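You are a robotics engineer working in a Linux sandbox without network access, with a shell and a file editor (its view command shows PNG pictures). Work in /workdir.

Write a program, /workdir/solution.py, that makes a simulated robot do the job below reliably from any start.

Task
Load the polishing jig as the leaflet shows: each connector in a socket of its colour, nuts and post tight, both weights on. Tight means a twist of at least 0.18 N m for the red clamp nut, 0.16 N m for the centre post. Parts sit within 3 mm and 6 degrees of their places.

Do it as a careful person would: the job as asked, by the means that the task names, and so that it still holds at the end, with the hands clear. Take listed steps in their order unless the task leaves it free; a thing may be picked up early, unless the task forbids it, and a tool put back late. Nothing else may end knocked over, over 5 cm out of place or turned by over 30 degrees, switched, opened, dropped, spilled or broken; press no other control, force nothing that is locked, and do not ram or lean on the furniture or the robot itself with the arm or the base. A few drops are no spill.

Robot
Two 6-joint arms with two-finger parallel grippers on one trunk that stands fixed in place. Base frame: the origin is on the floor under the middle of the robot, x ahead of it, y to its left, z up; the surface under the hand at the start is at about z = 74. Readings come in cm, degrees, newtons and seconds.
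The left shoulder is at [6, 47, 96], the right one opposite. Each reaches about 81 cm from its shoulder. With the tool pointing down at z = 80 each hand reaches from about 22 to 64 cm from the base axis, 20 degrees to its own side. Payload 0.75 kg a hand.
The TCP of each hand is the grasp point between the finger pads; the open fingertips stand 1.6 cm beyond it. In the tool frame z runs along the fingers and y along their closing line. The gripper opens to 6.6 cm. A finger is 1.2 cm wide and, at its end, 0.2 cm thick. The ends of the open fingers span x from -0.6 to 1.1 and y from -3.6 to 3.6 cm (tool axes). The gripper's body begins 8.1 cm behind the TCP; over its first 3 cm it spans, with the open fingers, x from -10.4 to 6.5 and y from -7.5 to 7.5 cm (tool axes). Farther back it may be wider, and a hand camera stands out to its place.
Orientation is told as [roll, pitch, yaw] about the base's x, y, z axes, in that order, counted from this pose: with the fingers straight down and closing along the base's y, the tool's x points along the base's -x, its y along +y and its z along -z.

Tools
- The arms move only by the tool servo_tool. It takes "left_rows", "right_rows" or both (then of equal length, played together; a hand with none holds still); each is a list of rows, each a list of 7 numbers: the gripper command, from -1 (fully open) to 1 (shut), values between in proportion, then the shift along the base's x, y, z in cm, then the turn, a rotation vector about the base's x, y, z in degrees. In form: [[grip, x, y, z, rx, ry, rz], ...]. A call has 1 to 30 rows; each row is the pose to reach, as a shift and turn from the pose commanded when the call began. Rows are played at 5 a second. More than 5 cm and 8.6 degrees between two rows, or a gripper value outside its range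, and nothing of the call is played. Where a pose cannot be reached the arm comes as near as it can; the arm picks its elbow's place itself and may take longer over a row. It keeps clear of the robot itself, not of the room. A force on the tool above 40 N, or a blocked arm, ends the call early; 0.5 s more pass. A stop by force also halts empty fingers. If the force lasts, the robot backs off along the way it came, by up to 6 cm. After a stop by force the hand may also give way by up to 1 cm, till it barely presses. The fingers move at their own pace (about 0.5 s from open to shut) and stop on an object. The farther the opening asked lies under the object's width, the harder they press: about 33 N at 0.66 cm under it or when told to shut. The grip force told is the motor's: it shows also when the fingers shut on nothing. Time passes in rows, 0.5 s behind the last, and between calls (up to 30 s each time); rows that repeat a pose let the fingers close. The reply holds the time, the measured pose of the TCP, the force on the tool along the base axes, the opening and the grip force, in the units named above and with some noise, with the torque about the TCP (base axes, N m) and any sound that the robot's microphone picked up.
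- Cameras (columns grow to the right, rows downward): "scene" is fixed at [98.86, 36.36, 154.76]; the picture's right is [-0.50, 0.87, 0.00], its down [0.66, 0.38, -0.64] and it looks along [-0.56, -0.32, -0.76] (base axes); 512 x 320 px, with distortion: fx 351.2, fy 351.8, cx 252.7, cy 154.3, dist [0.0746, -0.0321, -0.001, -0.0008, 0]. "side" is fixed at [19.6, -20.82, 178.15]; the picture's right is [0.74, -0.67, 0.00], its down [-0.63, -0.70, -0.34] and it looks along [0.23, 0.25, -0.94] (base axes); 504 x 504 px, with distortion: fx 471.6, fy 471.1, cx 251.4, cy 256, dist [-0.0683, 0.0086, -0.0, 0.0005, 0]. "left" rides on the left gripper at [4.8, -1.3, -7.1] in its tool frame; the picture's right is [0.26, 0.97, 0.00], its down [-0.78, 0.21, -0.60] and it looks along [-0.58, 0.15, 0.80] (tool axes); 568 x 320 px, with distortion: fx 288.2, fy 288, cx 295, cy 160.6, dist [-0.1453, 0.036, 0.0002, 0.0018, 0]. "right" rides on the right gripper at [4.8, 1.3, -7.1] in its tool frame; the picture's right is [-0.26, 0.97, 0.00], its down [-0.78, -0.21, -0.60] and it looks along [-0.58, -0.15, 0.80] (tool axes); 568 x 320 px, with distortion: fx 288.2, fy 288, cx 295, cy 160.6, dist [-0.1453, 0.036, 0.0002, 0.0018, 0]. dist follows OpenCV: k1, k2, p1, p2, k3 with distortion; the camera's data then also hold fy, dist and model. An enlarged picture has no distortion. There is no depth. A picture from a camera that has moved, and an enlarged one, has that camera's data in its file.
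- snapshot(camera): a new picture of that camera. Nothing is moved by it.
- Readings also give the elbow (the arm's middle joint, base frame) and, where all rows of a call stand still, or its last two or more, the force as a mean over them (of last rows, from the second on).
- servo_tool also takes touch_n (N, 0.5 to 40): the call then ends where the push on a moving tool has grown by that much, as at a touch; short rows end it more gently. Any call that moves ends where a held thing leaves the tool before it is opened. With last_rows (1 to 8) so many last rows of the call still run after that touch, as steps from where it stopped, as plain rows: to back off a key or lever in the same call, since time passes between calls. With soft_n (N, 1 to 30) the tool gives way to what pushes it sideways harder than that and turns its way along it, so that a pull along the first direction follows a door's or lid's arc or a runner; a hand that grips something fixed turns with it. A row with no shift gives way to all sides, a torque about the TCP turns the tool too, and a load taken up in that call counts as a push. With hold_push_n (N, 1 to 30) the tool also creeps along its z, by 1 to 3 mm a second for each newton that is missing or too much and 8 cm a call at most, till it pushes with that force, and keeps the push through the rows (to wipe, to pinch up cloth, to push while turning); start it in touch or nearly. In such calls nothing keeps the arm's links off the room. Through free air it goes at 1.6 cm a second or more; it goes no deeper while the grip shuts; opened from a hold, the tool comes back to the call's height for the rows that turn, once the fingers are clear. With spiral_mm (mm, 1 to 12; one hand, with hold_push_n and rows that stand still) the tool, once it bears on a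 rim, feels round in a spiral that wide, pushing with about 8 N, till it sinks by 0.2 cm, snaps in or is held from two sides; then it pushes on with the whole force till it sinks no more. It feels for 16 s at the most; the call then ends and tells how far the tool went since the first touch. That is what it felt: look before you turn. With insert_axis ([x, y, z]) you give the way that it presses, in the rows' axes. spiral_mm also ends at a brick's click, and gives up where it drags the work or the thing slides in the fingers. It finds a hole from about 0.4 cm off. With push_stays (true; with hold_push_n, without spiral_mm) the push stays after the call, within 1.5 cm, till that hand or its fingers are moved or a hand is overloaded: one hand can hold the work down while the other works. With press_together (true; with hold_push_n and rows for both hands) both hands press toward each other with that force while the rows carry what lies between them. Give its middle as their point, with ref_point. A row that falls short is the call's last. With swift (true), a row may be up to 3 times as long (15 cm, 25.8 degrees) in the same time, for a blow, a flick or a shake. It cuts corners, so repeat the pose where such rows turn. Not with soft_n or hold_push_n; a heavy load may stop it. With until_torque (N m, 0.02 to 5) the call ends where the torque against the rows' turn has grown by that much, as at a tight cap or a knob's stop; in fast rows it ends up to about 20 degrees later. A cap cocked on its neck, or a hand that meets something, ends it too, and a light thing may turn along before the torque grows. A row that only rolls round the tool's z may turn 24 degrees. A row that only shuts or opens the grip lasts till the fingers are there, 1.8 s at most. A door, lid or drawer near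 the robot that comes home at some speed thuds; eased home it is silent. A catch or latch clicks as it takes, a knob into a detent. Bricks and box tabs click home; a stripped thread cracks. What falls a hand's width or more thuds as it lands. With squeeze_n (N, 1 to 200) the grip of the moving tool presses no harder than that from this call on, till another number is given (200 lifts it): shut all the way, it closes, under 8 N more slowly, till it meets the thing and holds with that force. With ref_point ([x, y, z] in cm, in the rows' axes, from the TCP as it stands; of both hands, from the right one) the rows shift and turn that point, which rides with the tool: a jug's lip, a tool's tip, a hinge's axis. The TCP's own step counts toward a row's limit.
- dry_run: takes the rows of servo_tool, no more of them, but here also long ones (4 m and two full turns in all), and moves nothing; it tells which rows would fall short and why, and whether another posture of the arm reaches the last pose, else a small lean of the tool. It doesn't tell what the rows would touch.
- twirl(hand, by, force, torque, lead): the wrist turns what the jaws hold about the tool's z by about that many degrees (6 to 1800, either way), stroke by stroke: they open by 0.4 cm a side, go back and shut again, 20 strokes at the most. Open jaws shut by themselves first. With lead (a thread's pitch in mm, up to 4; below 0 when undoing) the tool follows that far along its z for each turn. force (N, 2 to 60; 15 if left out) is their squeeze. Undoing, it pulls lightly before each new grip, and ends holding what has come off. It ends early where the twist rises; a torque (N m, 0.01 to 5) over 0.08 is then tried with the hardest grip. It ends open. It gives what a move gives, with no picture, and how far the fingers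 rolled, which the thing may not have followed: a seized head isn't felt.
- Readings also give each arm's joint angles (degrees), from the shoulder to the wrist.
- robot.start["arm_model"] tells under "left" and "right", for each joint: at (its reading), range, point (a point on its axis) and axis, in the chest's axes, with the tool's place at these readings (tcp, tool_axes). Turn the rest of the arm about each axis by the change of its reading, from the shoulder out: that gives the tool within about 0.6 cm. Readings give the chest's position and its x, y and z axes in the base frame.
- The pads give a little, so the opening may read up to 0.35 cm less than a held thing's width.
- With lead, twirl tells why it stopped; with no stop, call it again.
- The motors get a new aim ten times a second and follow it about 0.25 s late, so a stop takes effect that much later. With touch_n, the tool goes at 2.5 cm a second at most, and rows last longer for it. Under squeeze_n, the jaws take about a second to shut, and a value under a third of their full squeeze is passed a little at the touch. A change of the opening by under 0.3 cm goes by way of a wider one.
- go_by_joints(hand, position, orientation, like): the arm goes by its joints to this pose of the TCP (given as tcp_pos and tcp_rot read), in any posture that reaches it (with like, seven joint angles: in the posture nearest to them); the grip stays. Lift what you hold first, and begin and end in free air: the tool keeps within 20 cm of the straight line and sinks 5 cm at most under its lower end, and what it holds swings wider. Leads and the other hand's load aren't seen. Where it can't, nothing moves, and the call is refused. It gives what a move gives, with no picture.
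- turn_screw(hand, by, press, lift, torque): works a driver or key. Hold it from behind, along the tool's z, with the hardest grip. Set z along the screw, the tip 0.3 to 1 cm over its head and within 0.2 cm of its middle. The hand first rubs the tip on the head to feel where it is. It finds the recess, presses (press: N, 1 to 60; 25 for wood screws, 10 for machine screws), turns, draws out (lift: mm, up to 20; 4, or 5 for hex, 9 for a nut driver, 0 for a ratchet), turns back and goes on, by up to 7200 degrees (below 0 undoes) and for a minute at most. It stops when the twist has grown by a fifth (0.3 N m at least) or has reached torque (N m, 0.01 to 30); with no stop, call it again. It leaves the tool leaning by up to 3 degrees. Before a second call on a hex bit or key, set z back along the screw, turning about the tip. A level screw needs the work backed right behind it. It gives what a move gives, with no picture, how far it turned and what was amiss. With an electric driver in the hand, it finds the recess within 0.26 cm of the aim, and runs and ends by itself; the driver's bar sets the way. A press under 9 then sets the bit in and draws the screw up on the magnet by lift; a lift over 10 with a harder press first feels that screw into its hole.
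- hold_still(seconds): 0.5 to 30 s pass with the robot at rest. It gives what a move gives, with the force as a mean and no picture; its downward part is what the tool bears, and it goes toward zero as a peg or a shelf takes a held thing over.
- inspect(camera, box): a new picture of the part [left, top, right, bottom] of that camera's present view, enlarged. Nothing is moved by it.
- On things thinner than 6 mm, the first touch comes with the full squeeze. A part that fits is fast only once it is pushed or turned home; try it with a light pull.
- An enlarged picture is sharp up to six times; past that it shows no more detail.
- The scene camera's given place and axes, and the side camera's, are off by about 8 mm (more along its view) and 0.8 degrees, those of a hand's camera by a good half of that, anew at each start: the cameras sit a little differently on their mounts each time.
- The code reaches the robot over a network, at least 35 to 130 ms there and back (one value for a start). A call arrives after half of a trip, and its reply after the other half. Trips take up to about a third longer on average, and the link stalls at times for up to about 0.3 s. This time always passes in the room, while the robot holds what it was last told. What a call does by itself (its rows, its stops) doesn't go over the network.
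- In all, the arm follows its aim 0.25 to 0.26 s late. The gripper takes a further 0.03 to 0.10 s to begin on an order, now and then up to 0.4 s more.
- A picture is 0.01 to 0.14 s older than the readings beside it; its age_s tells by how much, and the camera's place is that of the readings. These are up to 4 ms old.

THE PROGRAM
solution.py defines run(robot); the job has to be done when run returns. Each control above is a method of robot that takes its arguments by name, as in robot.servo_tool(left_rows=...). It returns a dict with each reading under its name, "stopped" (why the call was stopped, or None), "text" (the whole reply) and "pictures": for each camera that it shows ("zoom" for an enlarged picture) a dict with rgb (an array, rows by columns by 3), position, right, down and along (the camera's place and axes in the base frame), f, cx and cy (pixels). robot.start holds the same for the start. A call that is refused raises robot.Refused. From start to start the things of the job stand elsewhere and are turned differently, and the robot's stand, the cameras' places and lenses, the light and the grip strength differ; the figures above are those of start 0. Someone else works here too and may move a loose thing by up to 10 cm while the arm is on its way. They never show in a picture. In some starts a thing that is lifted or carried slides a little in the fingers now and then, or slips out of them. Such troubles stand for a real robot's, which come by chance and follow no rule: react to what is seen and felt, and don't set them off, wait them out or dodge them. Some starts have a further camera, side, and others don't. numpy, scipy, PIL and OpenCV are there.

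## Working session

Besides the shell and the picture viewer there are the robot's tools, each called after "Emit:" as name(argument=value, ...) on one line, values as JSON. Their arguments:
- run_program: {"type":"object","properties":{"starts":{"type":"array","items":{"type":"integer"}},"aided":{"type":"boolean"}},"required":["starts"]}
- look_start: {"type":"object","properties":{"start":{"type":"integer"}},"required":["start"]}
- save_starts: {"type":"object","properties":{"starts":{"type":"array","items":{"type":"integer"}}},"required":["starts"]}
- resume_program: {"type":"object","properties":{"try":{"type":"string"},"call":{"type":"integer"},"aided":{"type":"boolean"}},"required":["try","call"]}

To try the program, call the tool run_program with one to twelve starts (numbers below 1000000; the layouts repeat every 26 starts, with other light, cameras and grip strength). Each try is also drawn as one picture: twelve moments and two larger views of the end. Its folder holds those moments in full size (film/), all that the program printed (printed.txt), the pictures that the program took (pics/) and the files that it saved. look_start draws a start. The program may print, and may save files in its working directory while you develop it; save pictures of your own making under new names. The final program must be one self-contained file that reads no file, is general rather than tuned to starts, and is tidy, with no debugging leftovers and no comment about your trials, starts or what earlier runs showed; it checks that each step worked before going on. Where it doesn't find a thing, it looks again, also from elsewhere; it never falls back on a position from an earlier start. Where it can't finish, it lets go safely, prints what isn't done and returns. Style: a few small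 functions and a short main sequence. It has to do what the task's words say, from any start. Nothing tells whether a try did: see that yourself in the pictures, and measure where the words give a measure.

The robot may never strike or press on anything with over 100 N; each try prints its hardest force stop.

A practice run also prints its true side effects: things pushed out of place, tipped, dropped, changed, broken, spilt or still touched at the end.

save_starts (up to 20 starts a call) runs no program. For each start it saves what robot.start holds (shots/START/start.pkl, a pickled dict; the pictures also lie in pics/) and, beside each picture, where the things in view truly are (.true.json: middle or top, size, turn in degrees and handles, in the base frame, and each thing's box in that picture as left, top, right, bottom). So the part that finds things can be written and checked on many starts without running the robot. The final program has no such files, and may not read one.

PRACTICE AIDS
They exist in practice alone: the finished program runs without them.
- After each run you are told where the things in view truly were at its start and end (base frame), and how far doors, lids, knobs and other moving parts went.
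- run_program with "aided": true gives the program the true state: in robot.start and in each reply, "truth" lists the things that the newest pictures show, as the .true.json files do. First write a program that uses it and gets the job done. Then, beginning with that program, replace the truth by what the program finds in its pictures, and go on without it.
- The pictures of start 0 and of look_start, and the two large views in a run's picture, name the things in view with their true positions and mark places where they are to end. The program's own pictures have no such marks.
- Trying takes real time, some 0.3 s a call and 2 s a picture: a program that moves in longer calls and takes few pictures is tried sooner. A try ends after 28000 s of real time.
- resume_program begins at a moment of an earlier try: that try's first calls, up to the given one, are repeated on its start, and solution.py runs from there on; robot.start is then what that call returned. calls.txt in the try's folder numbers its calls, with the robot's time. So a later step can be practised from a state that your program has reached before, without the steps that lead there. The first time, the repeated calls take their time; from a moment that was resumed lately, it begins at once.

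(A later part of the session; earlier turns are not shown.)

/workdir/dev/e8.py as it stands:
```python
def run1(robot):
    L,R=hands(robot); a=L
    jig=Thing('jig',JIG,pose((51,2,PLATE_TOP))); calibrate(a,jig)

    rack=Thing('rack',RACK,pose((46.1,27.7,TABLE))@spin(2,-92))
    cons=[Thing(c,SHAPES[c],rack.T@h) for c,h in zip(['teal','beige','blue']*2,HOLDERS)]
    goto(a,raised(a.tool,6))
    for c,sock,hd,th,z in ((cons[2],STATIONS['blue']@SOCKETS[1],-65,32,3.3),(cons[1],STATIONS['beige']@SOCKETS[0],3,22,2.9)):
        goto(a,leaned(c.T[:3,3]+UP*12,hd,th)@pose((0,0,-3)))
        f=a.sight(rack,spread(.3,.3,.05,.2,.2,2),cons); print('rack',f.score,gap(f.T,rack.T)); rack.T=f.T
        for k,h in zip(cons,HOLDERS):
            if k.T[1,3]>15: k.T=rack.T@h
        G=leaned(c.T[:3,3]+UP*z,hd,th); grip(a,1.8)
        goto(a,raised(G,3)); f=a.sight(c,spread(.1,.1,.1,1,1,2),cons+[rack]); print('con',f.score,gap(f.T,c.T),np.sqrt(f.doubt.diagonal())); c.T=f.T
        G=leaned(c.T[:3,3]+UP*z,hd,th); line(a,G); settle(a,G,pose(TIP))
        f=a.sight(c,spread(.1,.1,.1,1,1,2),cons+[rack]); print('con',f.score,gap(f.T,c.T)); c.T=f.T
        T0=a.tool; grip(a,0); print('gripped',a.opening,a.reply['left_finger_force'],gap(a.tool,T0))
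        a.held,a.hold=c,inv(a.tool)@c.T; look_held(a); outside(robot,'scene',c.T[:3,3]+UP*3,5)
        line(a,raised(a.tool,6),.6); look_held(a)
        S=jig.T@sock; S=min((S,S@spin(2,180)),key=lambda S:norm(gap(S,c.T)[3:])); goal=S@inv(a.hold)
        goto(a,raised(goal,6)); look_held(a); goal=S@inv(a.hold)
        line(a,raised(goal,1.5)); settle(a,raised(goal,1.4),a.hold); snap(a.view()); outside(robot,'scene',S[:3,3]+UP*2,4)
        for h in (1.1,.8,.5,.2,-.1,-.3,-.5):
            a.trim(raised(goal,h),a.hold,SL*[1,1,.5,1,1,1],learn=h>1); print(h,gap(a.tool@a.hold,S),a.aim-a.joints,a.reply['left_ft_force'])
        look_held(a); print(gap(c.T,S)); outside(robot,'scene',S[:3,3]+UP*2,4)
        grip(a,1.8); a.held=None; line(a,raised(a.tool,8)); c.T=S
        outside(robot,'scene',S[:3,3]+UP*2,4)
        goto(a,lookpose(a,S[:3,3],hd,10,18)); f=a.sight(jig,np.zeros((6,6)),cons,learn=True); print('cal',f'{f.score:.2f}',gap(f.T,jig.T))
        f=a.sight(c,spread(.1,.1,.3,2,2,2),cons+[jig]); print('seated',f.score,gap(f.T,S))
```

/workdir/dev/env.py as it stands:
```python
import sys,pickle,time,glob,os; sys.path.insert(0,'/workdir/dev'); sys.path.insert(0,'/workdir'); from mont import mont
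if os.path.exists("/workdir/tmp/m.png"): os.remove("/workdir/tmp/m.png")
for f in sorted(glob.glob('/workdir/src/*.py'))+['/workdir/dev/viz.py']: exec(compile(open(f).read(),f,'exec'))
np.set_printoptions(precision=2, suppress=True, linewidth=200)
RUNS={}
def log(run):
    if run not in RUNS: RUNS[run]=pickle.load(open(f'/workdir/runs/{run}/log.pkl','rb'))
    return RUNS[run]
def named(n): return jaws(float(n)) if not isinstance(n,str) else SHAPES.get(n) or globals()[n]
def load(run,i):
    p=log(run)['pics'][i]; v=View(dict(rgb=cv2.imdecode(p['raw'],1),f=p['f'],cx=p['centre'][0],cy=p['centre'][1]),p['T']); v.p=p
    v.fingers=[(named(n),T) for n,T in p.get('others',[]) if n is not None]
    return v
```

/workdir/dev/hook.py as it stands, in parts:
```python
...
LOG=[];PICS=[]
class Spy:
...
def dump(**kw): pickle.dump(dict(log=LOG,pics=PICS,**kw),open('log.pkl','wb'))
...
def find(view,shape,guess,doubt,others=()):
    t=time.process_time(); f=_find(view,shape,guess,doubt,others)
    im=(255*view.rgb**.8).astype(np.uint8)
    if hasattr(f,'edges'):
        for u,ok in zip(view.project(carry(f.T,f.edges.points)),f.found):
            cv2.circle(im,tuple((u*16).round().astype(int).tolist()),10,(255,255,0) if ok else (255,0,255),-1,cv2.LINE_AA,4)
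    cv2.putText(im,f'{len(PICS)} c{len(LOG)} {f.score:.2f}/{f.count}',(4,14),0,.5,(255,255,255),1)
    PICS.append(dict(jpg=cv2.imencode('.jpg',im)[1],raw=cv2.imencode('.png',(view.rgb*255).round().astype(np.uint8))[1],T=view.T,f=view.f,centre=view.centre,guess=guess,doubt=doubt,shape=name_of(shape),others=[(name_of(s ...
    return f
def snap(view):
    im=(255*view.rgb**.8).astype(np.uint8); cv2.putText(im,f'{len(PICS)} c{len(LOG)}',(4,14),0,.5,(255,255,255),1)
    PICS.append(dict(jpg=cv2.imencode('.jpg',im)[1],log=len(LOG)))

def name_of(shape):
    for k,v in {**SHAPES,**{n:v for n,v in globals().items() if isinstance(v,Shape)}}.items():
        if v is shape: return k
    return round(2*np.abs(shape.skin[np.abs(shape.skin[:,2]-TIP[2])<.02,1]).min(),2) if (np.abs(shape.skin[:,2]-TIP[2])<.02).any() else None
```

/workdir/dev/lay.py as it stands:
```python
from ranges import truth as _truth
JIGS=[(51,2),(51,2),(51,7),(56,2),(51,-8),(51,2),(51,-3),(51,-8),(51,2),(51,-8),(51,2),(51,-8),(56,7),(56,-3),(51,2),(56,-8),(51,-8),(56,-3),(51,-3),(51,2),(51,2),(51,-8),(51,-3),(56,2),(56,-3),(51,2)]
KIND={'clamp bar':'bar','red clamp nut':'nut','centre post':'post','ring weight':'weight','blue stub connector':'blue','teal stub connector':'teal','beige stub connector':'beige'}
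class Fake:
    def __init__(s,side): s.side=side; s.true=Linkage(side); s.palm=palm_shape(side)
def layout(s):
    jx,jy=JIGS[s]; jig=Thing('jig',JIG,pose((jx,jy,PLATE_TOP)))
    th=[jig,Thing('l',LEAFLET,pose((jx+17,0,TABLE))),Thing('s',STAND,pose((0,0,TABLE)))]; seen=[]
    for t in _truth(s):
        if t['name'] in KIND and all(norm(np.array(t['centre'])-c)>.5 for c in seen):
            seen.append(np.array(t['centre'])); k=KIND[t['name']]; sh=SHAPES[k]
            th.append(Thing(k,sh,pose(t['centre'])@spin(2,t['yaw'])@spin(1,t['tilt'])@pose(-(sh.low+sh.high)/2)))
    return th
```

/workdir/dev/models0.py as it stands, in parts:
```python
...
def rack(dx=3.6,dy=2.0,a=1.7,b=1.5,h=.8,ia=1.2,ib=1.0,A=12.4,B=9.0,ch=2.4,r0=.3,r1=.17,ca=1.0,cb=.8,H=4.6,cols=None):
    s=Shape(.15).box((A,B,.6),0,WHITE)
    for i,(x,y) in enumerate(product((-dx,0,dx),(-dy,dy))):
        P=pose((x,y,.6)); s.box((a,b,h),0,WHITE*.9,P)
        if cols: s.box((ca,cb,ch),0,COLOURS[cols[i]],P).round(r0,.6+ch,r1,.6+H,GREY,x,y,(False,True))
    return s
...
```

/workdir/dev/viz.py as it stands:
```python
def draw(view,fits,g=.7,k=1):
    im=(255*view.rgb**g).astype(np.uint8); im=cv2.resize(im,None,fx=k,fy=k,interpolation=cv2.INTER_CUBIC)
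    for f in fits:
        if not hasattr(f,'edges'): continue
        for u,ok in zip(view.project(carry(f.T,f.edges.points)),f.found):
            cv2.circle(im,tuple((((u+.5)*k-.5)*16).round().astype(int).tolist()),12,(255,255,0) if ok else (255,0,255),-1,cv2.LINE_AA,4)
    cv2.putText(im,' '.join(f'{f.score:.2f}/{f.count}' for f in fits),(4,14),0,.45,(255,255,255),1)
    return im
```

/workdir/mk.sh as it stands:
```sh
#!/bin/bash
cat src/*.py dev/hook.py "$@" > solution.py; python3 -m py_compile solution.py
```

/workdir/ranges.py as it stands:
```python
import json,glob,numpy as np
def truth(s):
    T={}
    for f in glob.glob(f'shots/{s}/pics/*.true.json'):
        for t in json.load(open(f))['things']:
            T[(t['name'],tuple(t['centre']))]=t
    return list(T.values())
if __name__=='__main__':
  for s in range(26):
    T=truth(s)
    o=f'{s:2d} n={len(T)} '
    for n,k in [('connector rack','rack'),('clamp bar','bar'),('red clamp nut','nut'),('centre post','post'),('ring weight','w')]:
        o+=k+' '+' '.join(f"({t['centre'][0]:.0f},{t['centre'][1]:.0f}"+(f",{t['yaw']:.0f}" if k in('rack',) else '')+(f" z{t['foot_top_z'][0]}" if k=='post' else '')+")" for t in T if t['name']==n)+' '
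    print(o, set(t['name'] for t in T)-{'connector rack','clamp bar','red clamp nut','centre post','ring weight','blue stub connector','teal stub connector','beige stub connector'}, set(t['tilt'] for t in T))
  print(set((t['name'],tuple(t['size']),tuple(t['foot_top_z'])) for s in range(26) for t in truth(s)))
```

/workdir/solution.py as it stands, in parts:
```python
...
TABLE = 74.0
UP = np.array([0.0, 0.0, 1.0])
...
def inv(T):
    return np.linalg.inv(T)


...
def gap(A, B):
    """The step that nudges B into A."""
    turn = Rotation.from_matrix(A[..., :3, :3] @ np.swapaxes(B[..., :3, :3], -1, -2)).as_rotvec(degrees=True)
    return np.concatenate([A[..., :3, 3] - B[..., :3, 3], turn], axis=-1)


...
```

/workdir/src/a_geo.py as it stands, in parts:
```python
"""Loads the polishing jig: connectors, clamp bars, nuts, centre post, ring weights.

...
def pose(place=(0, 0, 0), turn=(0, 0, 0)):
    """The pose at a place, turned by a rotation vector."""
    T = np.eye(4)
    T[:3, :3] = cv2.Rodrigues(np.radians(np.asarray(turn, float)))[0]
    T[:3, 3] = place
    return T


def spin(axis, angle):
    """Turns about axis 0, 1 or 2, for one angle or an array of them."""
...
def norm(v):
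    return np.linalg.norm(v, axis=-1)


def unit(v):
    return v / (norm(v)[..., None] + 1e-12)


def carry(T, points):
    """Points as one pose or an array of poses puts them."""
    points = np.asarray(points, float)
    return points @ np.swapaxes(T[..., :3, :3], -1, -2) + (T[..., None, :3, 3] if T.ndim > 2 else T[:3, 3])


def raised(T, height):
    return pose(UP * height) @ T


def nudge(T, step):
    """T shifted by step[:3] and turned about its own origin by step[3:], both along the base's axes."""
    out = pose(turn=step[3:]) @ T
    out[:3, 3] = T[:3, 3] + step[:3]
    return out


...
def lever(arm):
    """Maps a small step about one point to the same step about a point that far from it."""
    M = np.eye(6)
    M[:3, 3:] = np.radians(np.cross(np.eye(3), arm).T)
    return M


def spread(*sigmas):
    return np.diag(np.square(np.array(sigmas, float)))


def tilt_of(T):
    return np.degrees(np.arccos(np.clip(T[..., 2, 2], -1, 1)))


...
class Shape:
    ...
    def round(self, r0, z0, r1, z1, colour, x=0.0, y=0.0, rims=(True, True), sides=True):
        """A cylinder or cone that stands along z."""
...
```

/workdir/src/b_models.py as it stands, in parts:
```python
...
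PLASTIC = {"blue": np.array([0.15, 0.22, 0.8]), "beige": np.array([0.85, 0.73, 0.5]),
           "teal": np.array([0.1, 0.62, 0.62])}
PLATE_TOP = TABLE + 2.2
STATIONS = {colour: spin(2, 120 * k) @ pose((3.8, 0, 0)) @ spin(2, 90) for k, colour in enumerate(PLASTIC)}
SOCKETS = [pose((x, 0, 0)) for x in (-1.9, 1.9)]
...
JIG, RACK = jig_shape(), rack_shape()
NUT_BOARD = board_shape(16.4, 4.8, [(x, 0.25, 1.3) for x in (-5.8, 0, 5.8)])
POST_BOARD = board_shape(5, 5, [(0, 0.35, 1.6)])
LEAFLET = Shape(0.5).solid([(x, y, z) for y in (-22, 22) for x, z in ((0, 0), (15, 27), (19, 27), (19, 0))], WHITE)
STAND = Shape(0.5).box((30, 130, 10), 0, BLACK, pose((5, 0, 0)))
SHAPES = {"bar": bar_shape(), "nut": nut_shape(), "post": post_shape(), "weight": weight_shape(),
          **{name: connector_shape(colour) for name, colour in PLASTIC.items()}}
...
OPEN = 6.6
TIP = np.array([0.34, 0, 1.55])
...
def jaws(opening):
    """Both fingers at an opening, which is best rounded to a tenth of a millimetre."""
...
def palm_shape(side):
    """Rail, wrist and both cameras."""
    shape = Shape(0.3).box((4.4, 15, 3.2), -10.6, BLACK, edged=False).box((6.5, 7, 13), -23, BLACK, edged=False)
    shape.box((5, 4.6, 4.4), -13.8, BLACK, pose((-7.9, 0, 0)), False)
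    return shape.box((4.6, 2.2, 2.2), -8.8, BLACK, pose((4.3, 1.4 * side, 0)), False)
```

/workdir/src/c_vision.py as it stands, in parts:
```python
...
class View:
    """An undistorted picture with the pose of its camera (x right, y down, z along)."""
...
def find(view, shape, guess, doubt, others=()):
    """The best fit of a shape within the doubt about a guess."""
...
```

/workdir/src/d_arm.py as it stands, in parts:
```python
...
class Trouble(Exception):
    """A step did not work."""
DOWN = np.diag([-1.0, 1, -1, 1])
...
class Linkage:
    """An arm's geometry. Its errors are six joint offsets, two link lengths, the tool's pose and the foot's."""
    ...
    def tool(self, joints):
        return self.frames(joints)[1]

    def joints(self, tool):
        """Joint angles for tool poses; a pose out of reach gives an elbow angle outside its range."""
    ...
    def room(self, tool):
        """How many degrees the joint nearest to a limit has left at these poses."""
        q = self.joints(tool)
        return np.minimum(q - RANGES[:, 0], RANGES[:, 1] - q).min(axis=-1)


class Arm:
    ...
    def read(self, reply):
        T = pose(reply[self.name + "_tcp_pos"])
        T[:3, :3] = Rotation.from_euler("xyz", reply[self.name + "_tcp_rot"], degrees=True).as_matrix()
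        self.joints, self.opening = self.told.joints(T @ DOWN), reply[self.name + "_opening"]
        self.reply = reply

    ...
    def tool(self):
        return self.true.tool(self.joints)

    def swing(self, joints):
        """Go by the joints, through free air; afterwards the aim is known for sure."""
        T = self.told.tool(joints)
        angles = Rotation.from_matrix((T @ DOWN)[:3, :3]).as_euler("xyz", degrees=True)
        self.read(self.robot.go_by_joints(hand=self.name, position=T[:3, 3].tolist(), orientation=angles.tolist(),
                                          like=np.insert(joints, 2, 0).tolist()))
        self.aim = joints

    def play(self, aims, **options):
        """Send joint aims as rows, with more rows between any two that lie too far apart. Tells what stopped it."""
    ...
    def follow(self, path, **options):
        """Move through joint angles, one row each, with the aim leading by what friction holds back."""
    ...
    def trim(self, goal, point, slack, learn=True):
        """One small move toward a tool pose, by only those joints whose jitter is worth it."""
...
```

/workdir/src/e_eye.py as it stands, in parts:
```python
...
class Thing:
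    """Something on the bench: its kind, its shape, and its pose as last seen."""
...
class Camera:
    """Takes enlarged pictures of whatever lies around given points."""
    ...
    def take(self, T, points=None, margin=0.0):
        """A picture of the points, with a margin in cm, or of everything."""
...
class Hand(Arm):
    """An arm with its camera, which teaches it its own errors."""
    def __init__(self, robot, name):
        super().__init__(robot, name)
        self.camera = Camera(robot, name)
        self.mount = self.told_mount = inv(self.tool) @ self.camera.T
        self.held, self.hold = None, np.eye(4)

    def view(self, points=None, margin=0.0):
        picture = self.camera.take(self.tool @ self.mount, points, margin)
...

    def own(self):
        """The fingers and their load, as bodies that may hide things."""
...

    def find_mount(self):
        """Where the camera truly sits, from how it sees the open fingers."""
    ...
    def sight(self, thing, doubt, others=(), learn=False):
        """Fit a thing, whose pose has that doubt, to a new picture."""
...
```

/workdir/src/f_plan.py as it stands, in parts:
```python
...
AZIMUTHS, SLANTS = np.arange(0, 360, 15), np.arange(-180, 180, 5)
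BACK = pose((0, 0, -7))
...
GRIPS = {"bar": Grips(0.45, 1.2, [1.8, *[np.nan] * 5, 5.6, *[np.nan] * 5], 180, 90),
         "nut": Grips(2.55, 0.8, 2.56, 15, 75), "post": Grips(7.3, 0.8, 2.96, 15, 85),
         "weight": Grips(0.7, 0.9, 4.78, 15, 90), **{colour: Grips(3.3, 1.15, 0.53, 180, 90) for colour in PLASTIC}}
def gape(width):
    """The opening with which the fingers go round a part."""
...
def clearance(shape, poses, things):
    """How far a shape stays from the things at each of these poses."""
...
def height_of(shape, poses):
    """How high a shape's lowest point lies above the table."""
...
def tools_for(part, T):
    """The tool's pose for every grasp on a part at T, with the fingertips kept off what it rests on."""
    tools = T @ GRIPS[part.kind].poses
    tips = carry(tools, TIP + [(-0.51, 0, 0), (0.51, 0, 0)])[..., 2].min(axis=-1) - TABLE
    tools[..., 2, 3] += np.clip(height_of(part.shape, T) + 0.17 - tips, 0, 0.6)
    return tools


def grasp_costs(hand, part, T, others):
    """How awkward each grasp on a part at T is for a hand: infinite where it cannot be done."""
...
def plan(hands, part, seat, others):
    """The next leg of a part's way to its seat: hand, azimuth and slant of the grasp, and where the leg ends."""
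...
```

```bash
cd /workdir && cat > tmp/b.py <<'EOF'
exec(open('/workdir/dev/env.py').read()); exec(open('/workdir/dev/lay.py').read())
H=[Fake(-1),Fake(1)]
for s,k in ((2,'nut'),(24,'nut'),(11,'nut'),(15,'bar')):
    th=layout(s)
    for p in th:
        if p.kind==k:
            for h in H:
                c=grasp_costs(h,p,p.T,[t for t in th if t is not p]); c2=grasp_costs(h,p,p.T,[]); 
                print(s,p.T[:3,3],tilt_of(p.T),h.side,{int(a):round(float(x),1) for a,x in zip(SLANTS,c.min(axis=0)) if x<99},'| free',SLANTS[np.isfinite(c2.min(axis=0))])
EOF
python3 tmp/b.py
```

```text
2 [ 33.5  -22.8   76.86] 180.0 -1 {} | free []
2 [ 33.5  -22.8   76.86] 180.0 1 {-180: 0.1, -175: 0.1, -170: 0.1, -165: 0.1, 165: 0.1, 170: 0.1, 175: 0.1} | free [-180 -175 -170 -165  165  170  175]
2 [33.8  15.1  73.94] 0.0 -1 {-50: 3.6, -45: 1.3, -40: 1.0, -35: 0.9, -30: 0.7, -25: 0.5, -20: 0.4, -15: 0.3, -10: 0.3, -5: 0.2, 0: 0.4, 5: 0.6, 10: 0.3, 15: 0.3, 20: 0.4, 25: 0.5, 30: 0.6, 35: 0.7, 40: 1.0, 45: 1.3, 50: 1.6, 55: 2.3, 60: 5.0} | free [-50 -45 -40 -35 -30 -25 -20 -15 -10  -5   0   5  10  15  20  25  30  35  40  45  50  55  60]
2 [33.8  15.1  73.94] 0.0 1 {-45: 3.9, -40: 2.2, -35: 1.6, -30: 1.9, -25: 2.9, 30: 1.9, 35: 1.5, 40: 1.5, 45: 1.9, 50: 2.1, 55: 2.6, 60: 4.8} | free [-50 -45 -40 -35 -30 -25  30  35  40  45  50  55  60]
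2 [ 53.6  -22.    73.94] 0.0 -1 {} | free []
2 [ 53.6  -22.    73.94] 0.0 1 {-50: 3.3, -45: 1.2, -40: 0.8, -35: 0.6, -30: 0.5, -25: 0.4, -20: 0.2, -15: 0.2, -10: 0.1, -5: 0.1, 0: 0.2, 5: 0.1, 10: 0.1, 15: 0.2, 20: 0.3, 25: 0.4, 30: 0.5, 35: 0.6, 40: 0.8, 45: 1.0, 50: 1.2, 55: 1.8, 60: 4.0} | free [-50 -45 -40 -35 -30 -25 -20 -15 -10  -5   0   5  10  15  20  25  30  35  40  45  50  55  60]
24 [ 42.1  -42.    76.86] 180.0 -1 {} | free []
24 [ 42.1  -42.    76.86] 180.0 1 {-180: 0.1, -175: 0.1, -170: 0.1, -165: 0.1, 165: 0.1, 170: 0.1, 175: 0.1} | free [-180 -175 -170 -165  165  170  175]
24 [ 37.4  -16.3   73.94] 0.0 -1 {} | free [-50 -45 -40 -35  40  45  50  55  60]
24 [ 37.4  -16.3   73.94] 0.0 1 {-50: 3.3, -45: 1.1, -40: 0.7, -35: 0.6, -30: 0.6, -25: 0.5, -20: 0.4, -15: 0.4, -10: 0.3, -5: 0.3, 0: 0.4, 5: 0.4, 10: 0.3, 15: 0.3, 20: 0.4, 25: 0.5, 30: 0.5, 35: 0.6, 40: 0.7, 45: 0.9, 50: 1.2, 55: 1.8, 60: 4.1} | free [-50 -45 -40 -35 -30 -25 -20 -15 -10  -5   0   5  10  15  20  25  30  35  40  45  50  55  60]
24 [ 65.3  -20.3   73.94] 0.0 -1 {} | free []
24 [ 65.3  -20.3   73.94] 0.0 1 {-50: 3.9, -45: 1.7, -40: 1.4, -35: 1.1, -30: 1.0, -25: 1.0, -20: 1.4, 20: 1.6, 25: 1.1, 30: 0.9, 35: 1.0, 40: 1.3, 45: 1.6, 50: 1.9, 55: 2.3, 60: 4.3} | free [-50 -45 -40 -35 -30 -25 -20  20  25  30  35  40  45  50  55  60]
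11 [62.3   3.9  73.94] 0.0 -1 {} | free [-50 -45 -40  40  45  50  55  60]
11 [62.3   3.9  73.94] 0.0 1 {} | free []
11 [ 62.   -29.6   73.94] 0.0 -1 {} | free []
11 [ 62.   -29.6   73.94] 0.0 1 {-50: 3.4, -45: 1.2, -40: 1.1, -35: 0.9, -30: 0.7, -25: 0.4, -20: 0.3, -15: 0.3, -10: 0.4, -5: 0.6, 0: 1.1, 5: 0.7, 10: 0.4, 15: 0.3, 20: 0.3, 25: 0.4, 30: 0.6, 35: 0.7, 40: 1.0, 45: 1.2, 50: 1.4, 55: 1.9, 60: 4.1} | free [-50 -45 -40 -35 -30 -25 -20 -15 -10  -5   0   5  10  15  20  25  30  35  40  45  50  55  60]
11 [61.2  -1.3  73.94] 0.0 -1 {} | free [55 60]
11 [61.2  -1.3  73.94] 0.0 1 {40: 5.3} | free [-50 -45 -40  40  45  50  55  60]
15 [44.2  2.4 74. ] 0.0 -1 {-45: 4.0, -40: 1.1, -35: 1.0, -30: 0.8, -25: 0.7, -20: 0.7, -15: 0.7, -10: 0.7, -5: 1.0, 0: 1.5, 5: 1.0, 10: 0.7, 15: 0.5, 20: 0.5, 25: 0.6, 30: 0.7, 35: 1.0, 40: 1.1, 45: 1.4, 50: 2.8} | free [-45 -40 -35 -30 -25 -20 -15 -10  -5   0   5  10  15  20  25  30  35  40  45  50]
15 [44.2  2.4 74. ] 0.0 1 {-45: 4.1, -40: 2.0, -35: 1.1, -30: 1.0, -25: 1.0, -20: 1.1, -15: 1.4, -10: 2.4, 15: 1.6, 20: 1.2, 25: 1.1, 30: 1.1, 35: 1.1, 40: 1.8, 45: 3.2, 50: 4.7} | free [-45 -40 -35 -30 -25 -20 -15 -10  15  20  25  30  35  40  45  50]
15 [43.1 -8.1 74. ] 0.0 -1 {-45: 6.0, -40: 2.7, -35: 2.3, -30: 2.3, -25: 2.6, 25: 3.0, 30: 2.4, 35: 2.2, 40: 2.4, 45: 3.3, 50: 5.0} | free [-45 -40 -35 -30 -25  25  30  35  40  45  50]
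15 [43.1 -8.1 74. ] 0.0 1 {-45: 5.6, -40: 2.6, -35: 2.1, -30: 1.8, -25: 1.6, -20: 1.5, -15: 1.4, -10: 1.3, -5: 0.7, 0: 0.4, 5: 0.2, 10: 0.2, 15: 0.3, 20: 0.6, 25: 1.4, 30: 1.8, 35: 2.0, 40: 2.3, 45: 2.9, 50: 4.7} | free [-45 -40 -35 -30 -25 -20 -15 -10  -5   0   5  10  15  20  25  30  35  40  45  50]
15 [66.8 -8.4 74. ] 0.0 -1 {} | free []
15 [66.8 -8.4 74. ] 0.0 1 {} | free [-45  50]
```

```bash
cd /workdir && python3 - <<'EOF'
p='src/f_plan.py'; s=open(p).read()
s=s.replace("+ 0.17 - tips, 0, 0.6)","+ 0.17 - tips, 0, 0.9)")
open(p,'w').write(s)
EOF
cat > src/g_move.py <<'EOF'


# ---------------------------------------------------------------- moving

FINE = np.array([0.05, 0.05, 0.15, 1.2, 1.2, 1.5])
ROUTES = sorted(product((0, 2, 4, 7, 10, 14, 19), (0, 12, 25, 40)), key=lambda route: route[0] + 0.3 * route[1])


def eased(count):
    s = np.linspace(0, 1, count + 1)[1:]
    return s * s * (3 - 2 * s)


def ramp(start, end, pace):
    return start + np.outer(eased(int(np.abs(end - start).max() / pace) + 2), end - start)


def leeway(hand, joints, things):
    """How far the hand and its load stay from everything along a path of joint angles."""
    tools = hand.true.tool(joints)
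    bodies = [(jaws(round(hand.opening, 1)), tools, 0), (hand.palm, tools, 0.5)]
    if hand.held:
        bodies.append((hand.held.shape, tools @ hand.hold, 0))
    others = [thing for thing in things if thing is not hand.held]
    return min(np.minimum(clearance(shape, poses, others), height_of(shape, poses)).min() - more
               for shape, poses, more in bodies)


def travel(hand, goal, things):
    """Go through free air to a tool pose, lifted and drawn in as far as the things on the way ask."""
    start, end, found = hand.joints, hand.true.joints(goal), []
    need = min(1.5, leeway(hand, np.array([start, end]), things) + 0.5)
    for lift, draw in ROUTES:
        up, back = np.array([0, -lift, 0, 0, 0, 0]), np.array([0, -0.6, 1, 0, 0, 0]) * draw
        stops = [start, start + up, start + up + back, end + up + back, end + up, end]
        legs = [ramp(a, b, 4) for a, b in zip(stops, stops[1:]) if np.abs(b - a).max() > 0]
        found.append((leeway(hand, np.concatenate(legs[1:-1] if lift else legs), things), legs))
        if found[-1][0] >= need:
            break
    free, legs = max(found, key=lambda route: route[0])
    if free < 0:
        raise Trouble("the way is blocked")
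    if hand.follow(np.concatenate(legs)):
        raise Trouble("the arm was stopped")


def glide(hand, goal, pace=1.0):
    """Go straight to a tool pose, so many cm a row."""
    start = hand.tool
    step = gap(goal, start)
    path = np.array([nudge(start, s * step) for s in eased(int(max(norm(step[:3]) / pace, norm(step[3:]) / 4)) + 2)])
    if hand.follow(hand.true.joints(path)):
        raise Trouble("the arm was stopped")


def settle(hand, goal, point, slack=FINE):
    """Trim till a point that rides with the tool is where the goal puts it."""
    for _ in range(6):
        if norm(gap(hand.tool @ point, goal @ point) / slack) < 1.6:
            break
        hand.trim(goal, point, slack)


def set_jaws(hand, opening, **options):
    hand.grip = float(np.clip(1 - 2 * opening / OPEN, -1, 1))
    hand.play([hand.aim] * 2, **options)
EOF
cat > dev/x1.py <<'EOF'
REC=[]
KIND={'clamp bar':'bar','red clamp nut':'nut','centre post':'post','ring weight':'weight','blue stub connector':'blue','teal stub connector':'teal','beige stub connector':'beige'}
def run(robot):
    try: run1(Spy(robot))
    finally: dump(rec=REC)
def heading(a,P): return np.degrees(np.arctan2(P[1]+47*a.side,P[0]-6))
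def lookpose(a,P,hd,th,far):
    T=spin(2,hd)@spin(1,-th)@DOWN; C=T@a.mount; T[:3,3]=P-C[:3,2]*far-C[:3,3]; return T
def park(a,things): travel(a,pose((36,-44*a.side,100))@DOWN,things)
def calibrate(a,jig,things):
    print('mount',a.find_mount(),a.mount[:3,3])
    P=jig.T[:3,3]; h0=heading(a,P)
    for dh,th,far,roll in ((0,0,24,0),(-40,15,24,0),(-35,10,18,0),(0,10,18,-30),(0,10,18,30),(35,10,18,0),(40,15,24,0),(0,20,20,0)):
        T=lookpose(a,P,h0+dh,th,far)@spin(2,roll)
        T=raised(T,max(0,84.5-T[2,3]))
        while a.true.room(T)<1: T=pose(-unit(np.r_[P[:2]-[6,-47*a.side],0]))@T
        while leeway(a,a.true.joints(T[None]),things)<2: T=raised(T,1)
        travel(a,T,things); f=a.sight(jig,np.zeros((6,6)),things,learn=True); print('cal',f'{f.score:.2f}',gap(f.T,jig.T))
    park(a,things)
def outside(robot,cam,P,half):
    c=Camera(robot,cam); r=c.take(c.T,np.array([P],float),half); snap(View(r))
def from_truth(robot,jx,jy):
    jig=Thing('jig',JIG,pose((jx,jy,PLATE_TOP)))
    th=[jig,Thing('leaflet',LEAFLET,pose((67,0,TABLE))),Thing('stand',STAND,pose((0,0,TABLE))),Thing('board',NUT_BOARD,pose((jx-6.5,jy-23.5,TABLE))@spin(2,90)),Thing('board',POST_BOARD,pose((jx+2.5,jy-18,TABLE)))]
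    for t in robot.start['truth']:
        k=KIND.get(t['name']) or {'connector rack':'rack'}.get(t['name'])
        if k:
            sh=SHAPES.get(k,RACK); th.append(Thing(k,sh,pose(t['centre'])@spin(2,t['yaw'])@spin(1,t['tilt'])@pose(-(sh.low+sh.high)/2)))
    return th
def save(name,hands,things):
    pickle.dump(dict(n=len(LOG),hands=[{k:v for k,v in h.__dict__.items() if k in('aim','joints','opening','grip','heading','lags','doubt','mount','told_mount','hold')}|dict(errors=h.true.errors,held=things.index(h.held) if h.held else None,camera={k:v for k,v in h.camera.__dict__.items() if k!='robot'}) for h in hands],things=[({k:v for k,v in t.__dict__.items() if k not in('shape','riders')},name_of(t.shape)) for t in things]),open(f'state_{name}.pkl','wb')); print('CHECKPOINT',name,len(LOG))
def restore(robot,path):
    d=pickle.load(open(path,'rb')); things=[]; hands=[]
    for v,n in d['things']:
        t=Thing(v['kind'],SHAPES.get(n) or globals()[n],v['T']); t.__dict__.update(v); things.append(t)
    for name,v in zip(('left','right'),d['hands']):
        h=Hand.__new__(Hand); h.robot,h.name,h.side=robot,name,1 if name=='right' else -1
        h.told,h.true,h.palm=Linkage(h.side),Linkage(h.side,v.pop('errors')),palm_shape(h.side)
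        h.camera=Camera.__new__(Camera); h.camera.__dict__.update(v.pop('camera')); h.camera.robot=robot
        h.__dict__.update(v); h.held=None if h.held is None else things[h.held]; hands.append(h)
    return hands,things
def begin(robot,jx,jy):
    hands=[Hand(robot,h) for h in ('left','right')]; things=from_truth(robot,jx,jy)
    for a in hands: a.swing(a.told.joints(pose((36,-44*a.side,100))@DOWN))
    for a in hands: calibrate(a,things[0],things)
    return hands,things
def check_hold(a):
    t=a.held; t.T=a.tool@a.hold
    v=a.view(carry(t.T,t.shape.edges[:,:3]),.8); t.T=a.tool@a.hold; L=lever(t.T[:3,3]-carry(t.T,GRIPS[t.kind].point))
    f=find(v,t.shape,t.T,L@spread(.08,.08,.08,2,2,4)@L.T,a.own()[:1]); h=inv(a.tool)@f.T
    print('  held',f'{f.score:.2f}/{f.count}',gap(f.T,t.T),'sd',np.sqrt(f.doubt.diagonal()) if f.count else '','op',a.opening)
    if f.score>.5: a.hold=h; t.T=f.T
def spot(a,t,doubt,things,tag=''):
    f=a.sight(t,doubt,things); print('  see',t.kind,tag,f'{f.score:.2f}/{f.count}',gap(f.T,t.T))
    if f.score>.5: t.T=f.T
    return f
def pick(a,t,g,things):
    w=GRIPS[t.kind].widths[g[0]]; G=lambda: tools_for(t,t.T)[g]
    travel(a,G()@BACK,things); set_jaws(a,gape(w))
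    spot(a,t,spread(.3,.3,.05,.3,.3,3),things)
    glide(a,G()@pose((0,0,-2.5))); spot(a,t,spread(.1,.1,.03,.3,.3,1),things)
    glide(a,G(),.6); settle(a,G(),pose(TIP)); T0=a.tool
    set_jaws(a,0); print('  gripped',a.opening,w,gap(a.tool,T0),gap(T0,G()))
    hold=inv(T0)@t.T; a.held,a.hold=t,hold
    glide(a,raised(a.tool,3),.6); check_hold(a)
def lower(a,S,entry,things,low=-.3):
    goal=lambda h: raised(S@inv(a.hold),h)
    travel(a,goal(entry+2),things); check_hold(a)
    glide(a,goal(entry+.3),.6); settle(a,goal(entry+.25),a.hold); snap(a.view()); outside(a.robot,'scene',S[:3,3]+UP*(entry+1),4)
    stuck=0; last=9
    for k in range(30):
        e=gap(a.tool@a.hold,S); print('   ',e,(a.aim-a.joints),a.reply[a.name+'_ft_force'])
        stuck=stuck+1 if last-e[2]<.08 else 0; last=e[2]
        if stuck>=3: break
        a.trim(goal(max(e[2]-.3-.15*stuck,low)),a.hold,FINE*[1,1,.5,1,1,1],learn=False)
    outside(a.robot,'scene',S[:3,3]+UP*1,4)
def release(a,w,things):
    t=a.held; t.T=a.tool@a.hold; set_jaws(a,gape(w)); a.held=None; glide(a,a.tool@BACK)
    spot(a,t,spread(.15,.15,.4,2,2,2),things,'after')
EOF
cat > dev/e9.py <<'EOF'
def run1(robot):
    print(os.getcwd(),os.path.exists('/workdir/runs'))
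    hands,things=begin(robot,51,2); jig=things[0]; save('cal',hands,things)
    L,R=hands; rack=next(t for t in things if t.kind=='rack'); cons=[t for t in things if t.kind in PLASTIC]
    rel=[inv(rack.T)@c.T for c in cons]; done=[]
    for c,st in STATIONS.items():
        for so in SOCKETS:
            p=next(t for t in cons if t.kind==c and t not in done); S=jig.T@st@so
            a,g,E=plan(hands,p,S,[t for t in things if t is not p]); print(c,a.name,AZIMUTHS[g[0]],SLANTS[g[1]],E[:3,3])
            travel(a,tools_for(p,p.T)[g]@BACK,things); spot(a,rack,spread(.5,.5,.05,.2,.2,3),things)
            for k,r in zip(cons,rel):
                if k not in done: k.T=rack.T@r
            pick(a,p,g,things); lower(a,E,1.1,things); release(a,.53,things); done.append(p); print('  end',gap(p.T,E))
    save('cons',hands,things)
EOF
./mk.sh dev/x1.py dev/e9.py
```

```text
(no output)
```

Emit:
run_program(starts=[0], aided=true)

```text
start 0: the program ran to its end; ended at 342 s after 239 calls; force stops 0; side effects: none; picture: runs/017_start0/film.png
truly, at the start (base frame, cm): blue stub connector middle [44.1, 27.7, 76.9], turned -92.0 degrees; blue stub connector middle [48.0, 24.0, 76.9], turned -92.0 degrees; clamp bar middle [26.8, 18.7, 74.4], turned -125.0 degrees; beige stub connector middle [44.0, 24.1, 76.9], turned -92.0 degrees; beige stub connector middle [48.2, 31.2, 76.9], turned -92.0 degrees; clamp bar middle [62.1, 34.4, 74.4], turned -115.0 degrees; teal stub connector middle [44.2, 31.3, 76.9], turned -92.0 degrees; teal stub connector middle [48.1, 27.6, 76.9], turned -92.0 degrees; clamp bar middle [59.2, 19.3, 74.4], turned 163.0 degrees; ring weight middle [61.5, -21.2, 74.7], turned -85.0 degrees; ring weight middle [53.3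, -37.1, 74.7], turned 66.0 degrees; red clamp nut middle [61.9, -4.7, 75.4], turned 28.0 degrees; red clamp nut middle [43.1, -34.7, 75.4], turned -76.0 degrees; red clamp nut middle [55.7, -9.3, 75.4], turned -154.0 degrees; centre post middle [34.7, -21.3, 79.8], turned -75.0 degrees; connector rack middle [46.1, 27.7, 74.7], turned -92.0 degrees
truly, at the end (base frame, cm): blue stub connector middle [54.8, 0.1, 78.5], turned 91.0 degrees; blue stub connector middle [54.8, 3.8, 78.5], turned -88.0 degrees; clamp bar middle [26.8, 18.7, 74.4], turned -125.0 degrees; beige stub connector middle [50.8, 6.2, 78.5], turned -151.0 degrees; beige stub connector middle [47.5, 4.3, 78.5], turned 30.0 degrees; clamp bar middle [62.1, 34.4, 74.4], turned -115.0 degrees; teal stub connector middle [47.5, -0.4, 78.5], turned 150.0 degrees; teal stub connector middle [51.8, -0.6, 77.2], turned -31.0 degrees; clamp bar middle [59.2, 19.3, 74.4], turned 163.0 degrees; ring weight middle [61.5, -21.2, 74.7], turned -85.0 degrees; ring weight middle [53.3, -37.1, 74.7], turned 66.0 degrees; red clamp nut middle [61.9, -4.7, 75.4], turned 28.0 degrees; red clamp nut middle [43.1, -34.7, 75.4], turned -76.0 degrees; red clamp nut middle [55.7, -9.3, 75.4], turned -154.0 degrees; centre post middle [34.7, -21.3, 79.8], turned -75.0 degrees; jig plate middle [51.0, 2.0, 77.5], turned -90.0 degrees
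    [ 0.15 -0.26  1.19 -0.37 -0.21 -0.28] [-0.01 -1.59  0.29 -0.2   0.13  0.45] [2.4, -4.3, 2.5]
    [ 0.15 -0.26  1.18 -0.37 -0.21 -0.28] [ 0.01 -1.67  0.76 -0.31 -0.69  0.54] [4.5, -4.7, 3.9]
    [ 0.15 -0.27  1.18 -0.47 -0.21 -0.31] [ 0.03 -1.6   0.95 -0.41 -0.97  0.65] [3.7, -4.6, 4.8]
  see beige after 0.65/93 [0.   0.12 0.86 0.04 0.66 0.17]
  end [ 0.15 -0.15  2.03 -0.44  0.44 -0.13]
teal left 180 20 [47.45 -0.34 76.2 ]
  see rack  0.95/296 [ 0.05 -0.16 -0.02 -0.34  0.3  -0.47]
  see teal  0.85/204 [ 0.01  0.04 -0.01  0.62  0.11 -0.74]
  see teal  0.85/200 [-0.02  0.03  0.02  0.31 -0.06  0.02]
  gripped 0.39 0.53 [0.03 0.01 0.07 0.1  0.1  0.03] [-0.04 -0.01  0.12  0.29  0.16  0.16]
  held 0.89/167 [ 0.03  0.11  0.01 -0.34 -1.58  0.45] sd [0.   0.02 0.03 0.26 0.07 0.3 ] op 0.39
  held 0.92/168 [-0.    0.02 -0.   -0.08 -0.72 -0.55] sd [0.01 0.01 0.02 0.1  0.23 0.26] op 0.39
    [ 0.04 -0.    1.36 -0.06  0.21  0.1 ] [ 0.03 -1.57 -0.72  0.18  0.05 -0.35] [-0.1, 0.9, 0.6]
    [ 0.06 -0.12  1.1  -0.34 -0.   -0.13] [-0.02 -1.78  0.18  0.03 -0.19 -0.21] [3.0, -3.9, 0.5]
    [ 0.1  -0.17  1.1  -0.39 -0.09 -0.24] [ 0.01 -1.71  0.55 -0.24 -0.6   0.4 ] [2.0, -3.5, 0.0]
    [ 0.11 -0.19  1.1  -0.52 -0.13 -0.27] [ 0.03 -1.6   0.62 -0.33 -0.71  0.48] [0.7, -2.6, 0.6]
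    [ 0.13 -0.21  1.03 -0.57 -0.22 -0.27] [-0.01 -1.71  1.01 -0.24 -1.1   0.41] [2.8, -3.9, 2.0]
  see teal after 0.66/208 [-0.3   0.19 -0.63 -0.97 -0.73  5.23]
  end [-0.17 -0.02  0.4  -1.52 -0.97  4.96]
teal left 180 -25 [50.75 -2.24 76.2 ]
  see rack  0.94/505 [ 0.02  0.12 -0.05  0.46 -0.17 -0.12]
  see teal  0.62/134 [ 0.15  0.12  0.21  1.64 -1.81  1.28]
  see teal  0.84/82 [-0.   -0.18  0.12 -1.74  0.08 -1.45]
  gripped 0.39 0.53 [ 0.02  0.    0.   -0.   -0.   -0.1 ] [ 0.02  0.04 -0.08  0.51  0.62 -0.44]
  held 0.86/36 [ 0.11  0.05 -0.08  0.16 -0.26 -0.38] sd [0.13 0.01 0.03 0.06 1.6  0.71] op 0.39
  held 0.92/37 [ 0.05  0.06 -0.07  0.8  -0.87 -3.42] sd [0.07 0.1  0.03 1.29 0.83 0.28] op 0.39
    [ 0.09 -0.07  1.29  0.1   0.1  -0.17] [ 0.21 -0.92  0.88 -0.3  -0.72  0.55] [0.8, 0.1, 2.3]
    [ 0.14 -0.12  1.31 -0.16 -0.11 -0.15] [ 0.01 -1.5   0.03  0.24 -0.1   0.21] [3.5, -5.1, 1.2]
    [ 0.17 -0.17  1.3  -0.37 -0.12 -0.13] [ 0.04 -1.7   0.69  0.05 -0.61  0.32] [5.0, -5.9, 5.5]
    [ 0.19 -0.19  1.3  -0.45 -0.31 -0.23] [-0.01 -1.53  0.62  0.12 -0.61  0.23] [3.7, -5.3, 6.1]
  see teal after 0.47/86 [-0.3   0.26 -0.03  2.8   0.65  0.4 ]
  end [ 0.19 -0.19  1.3  -0.45 -0.31 -0.23]
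CHECKPOINT cons 239
```

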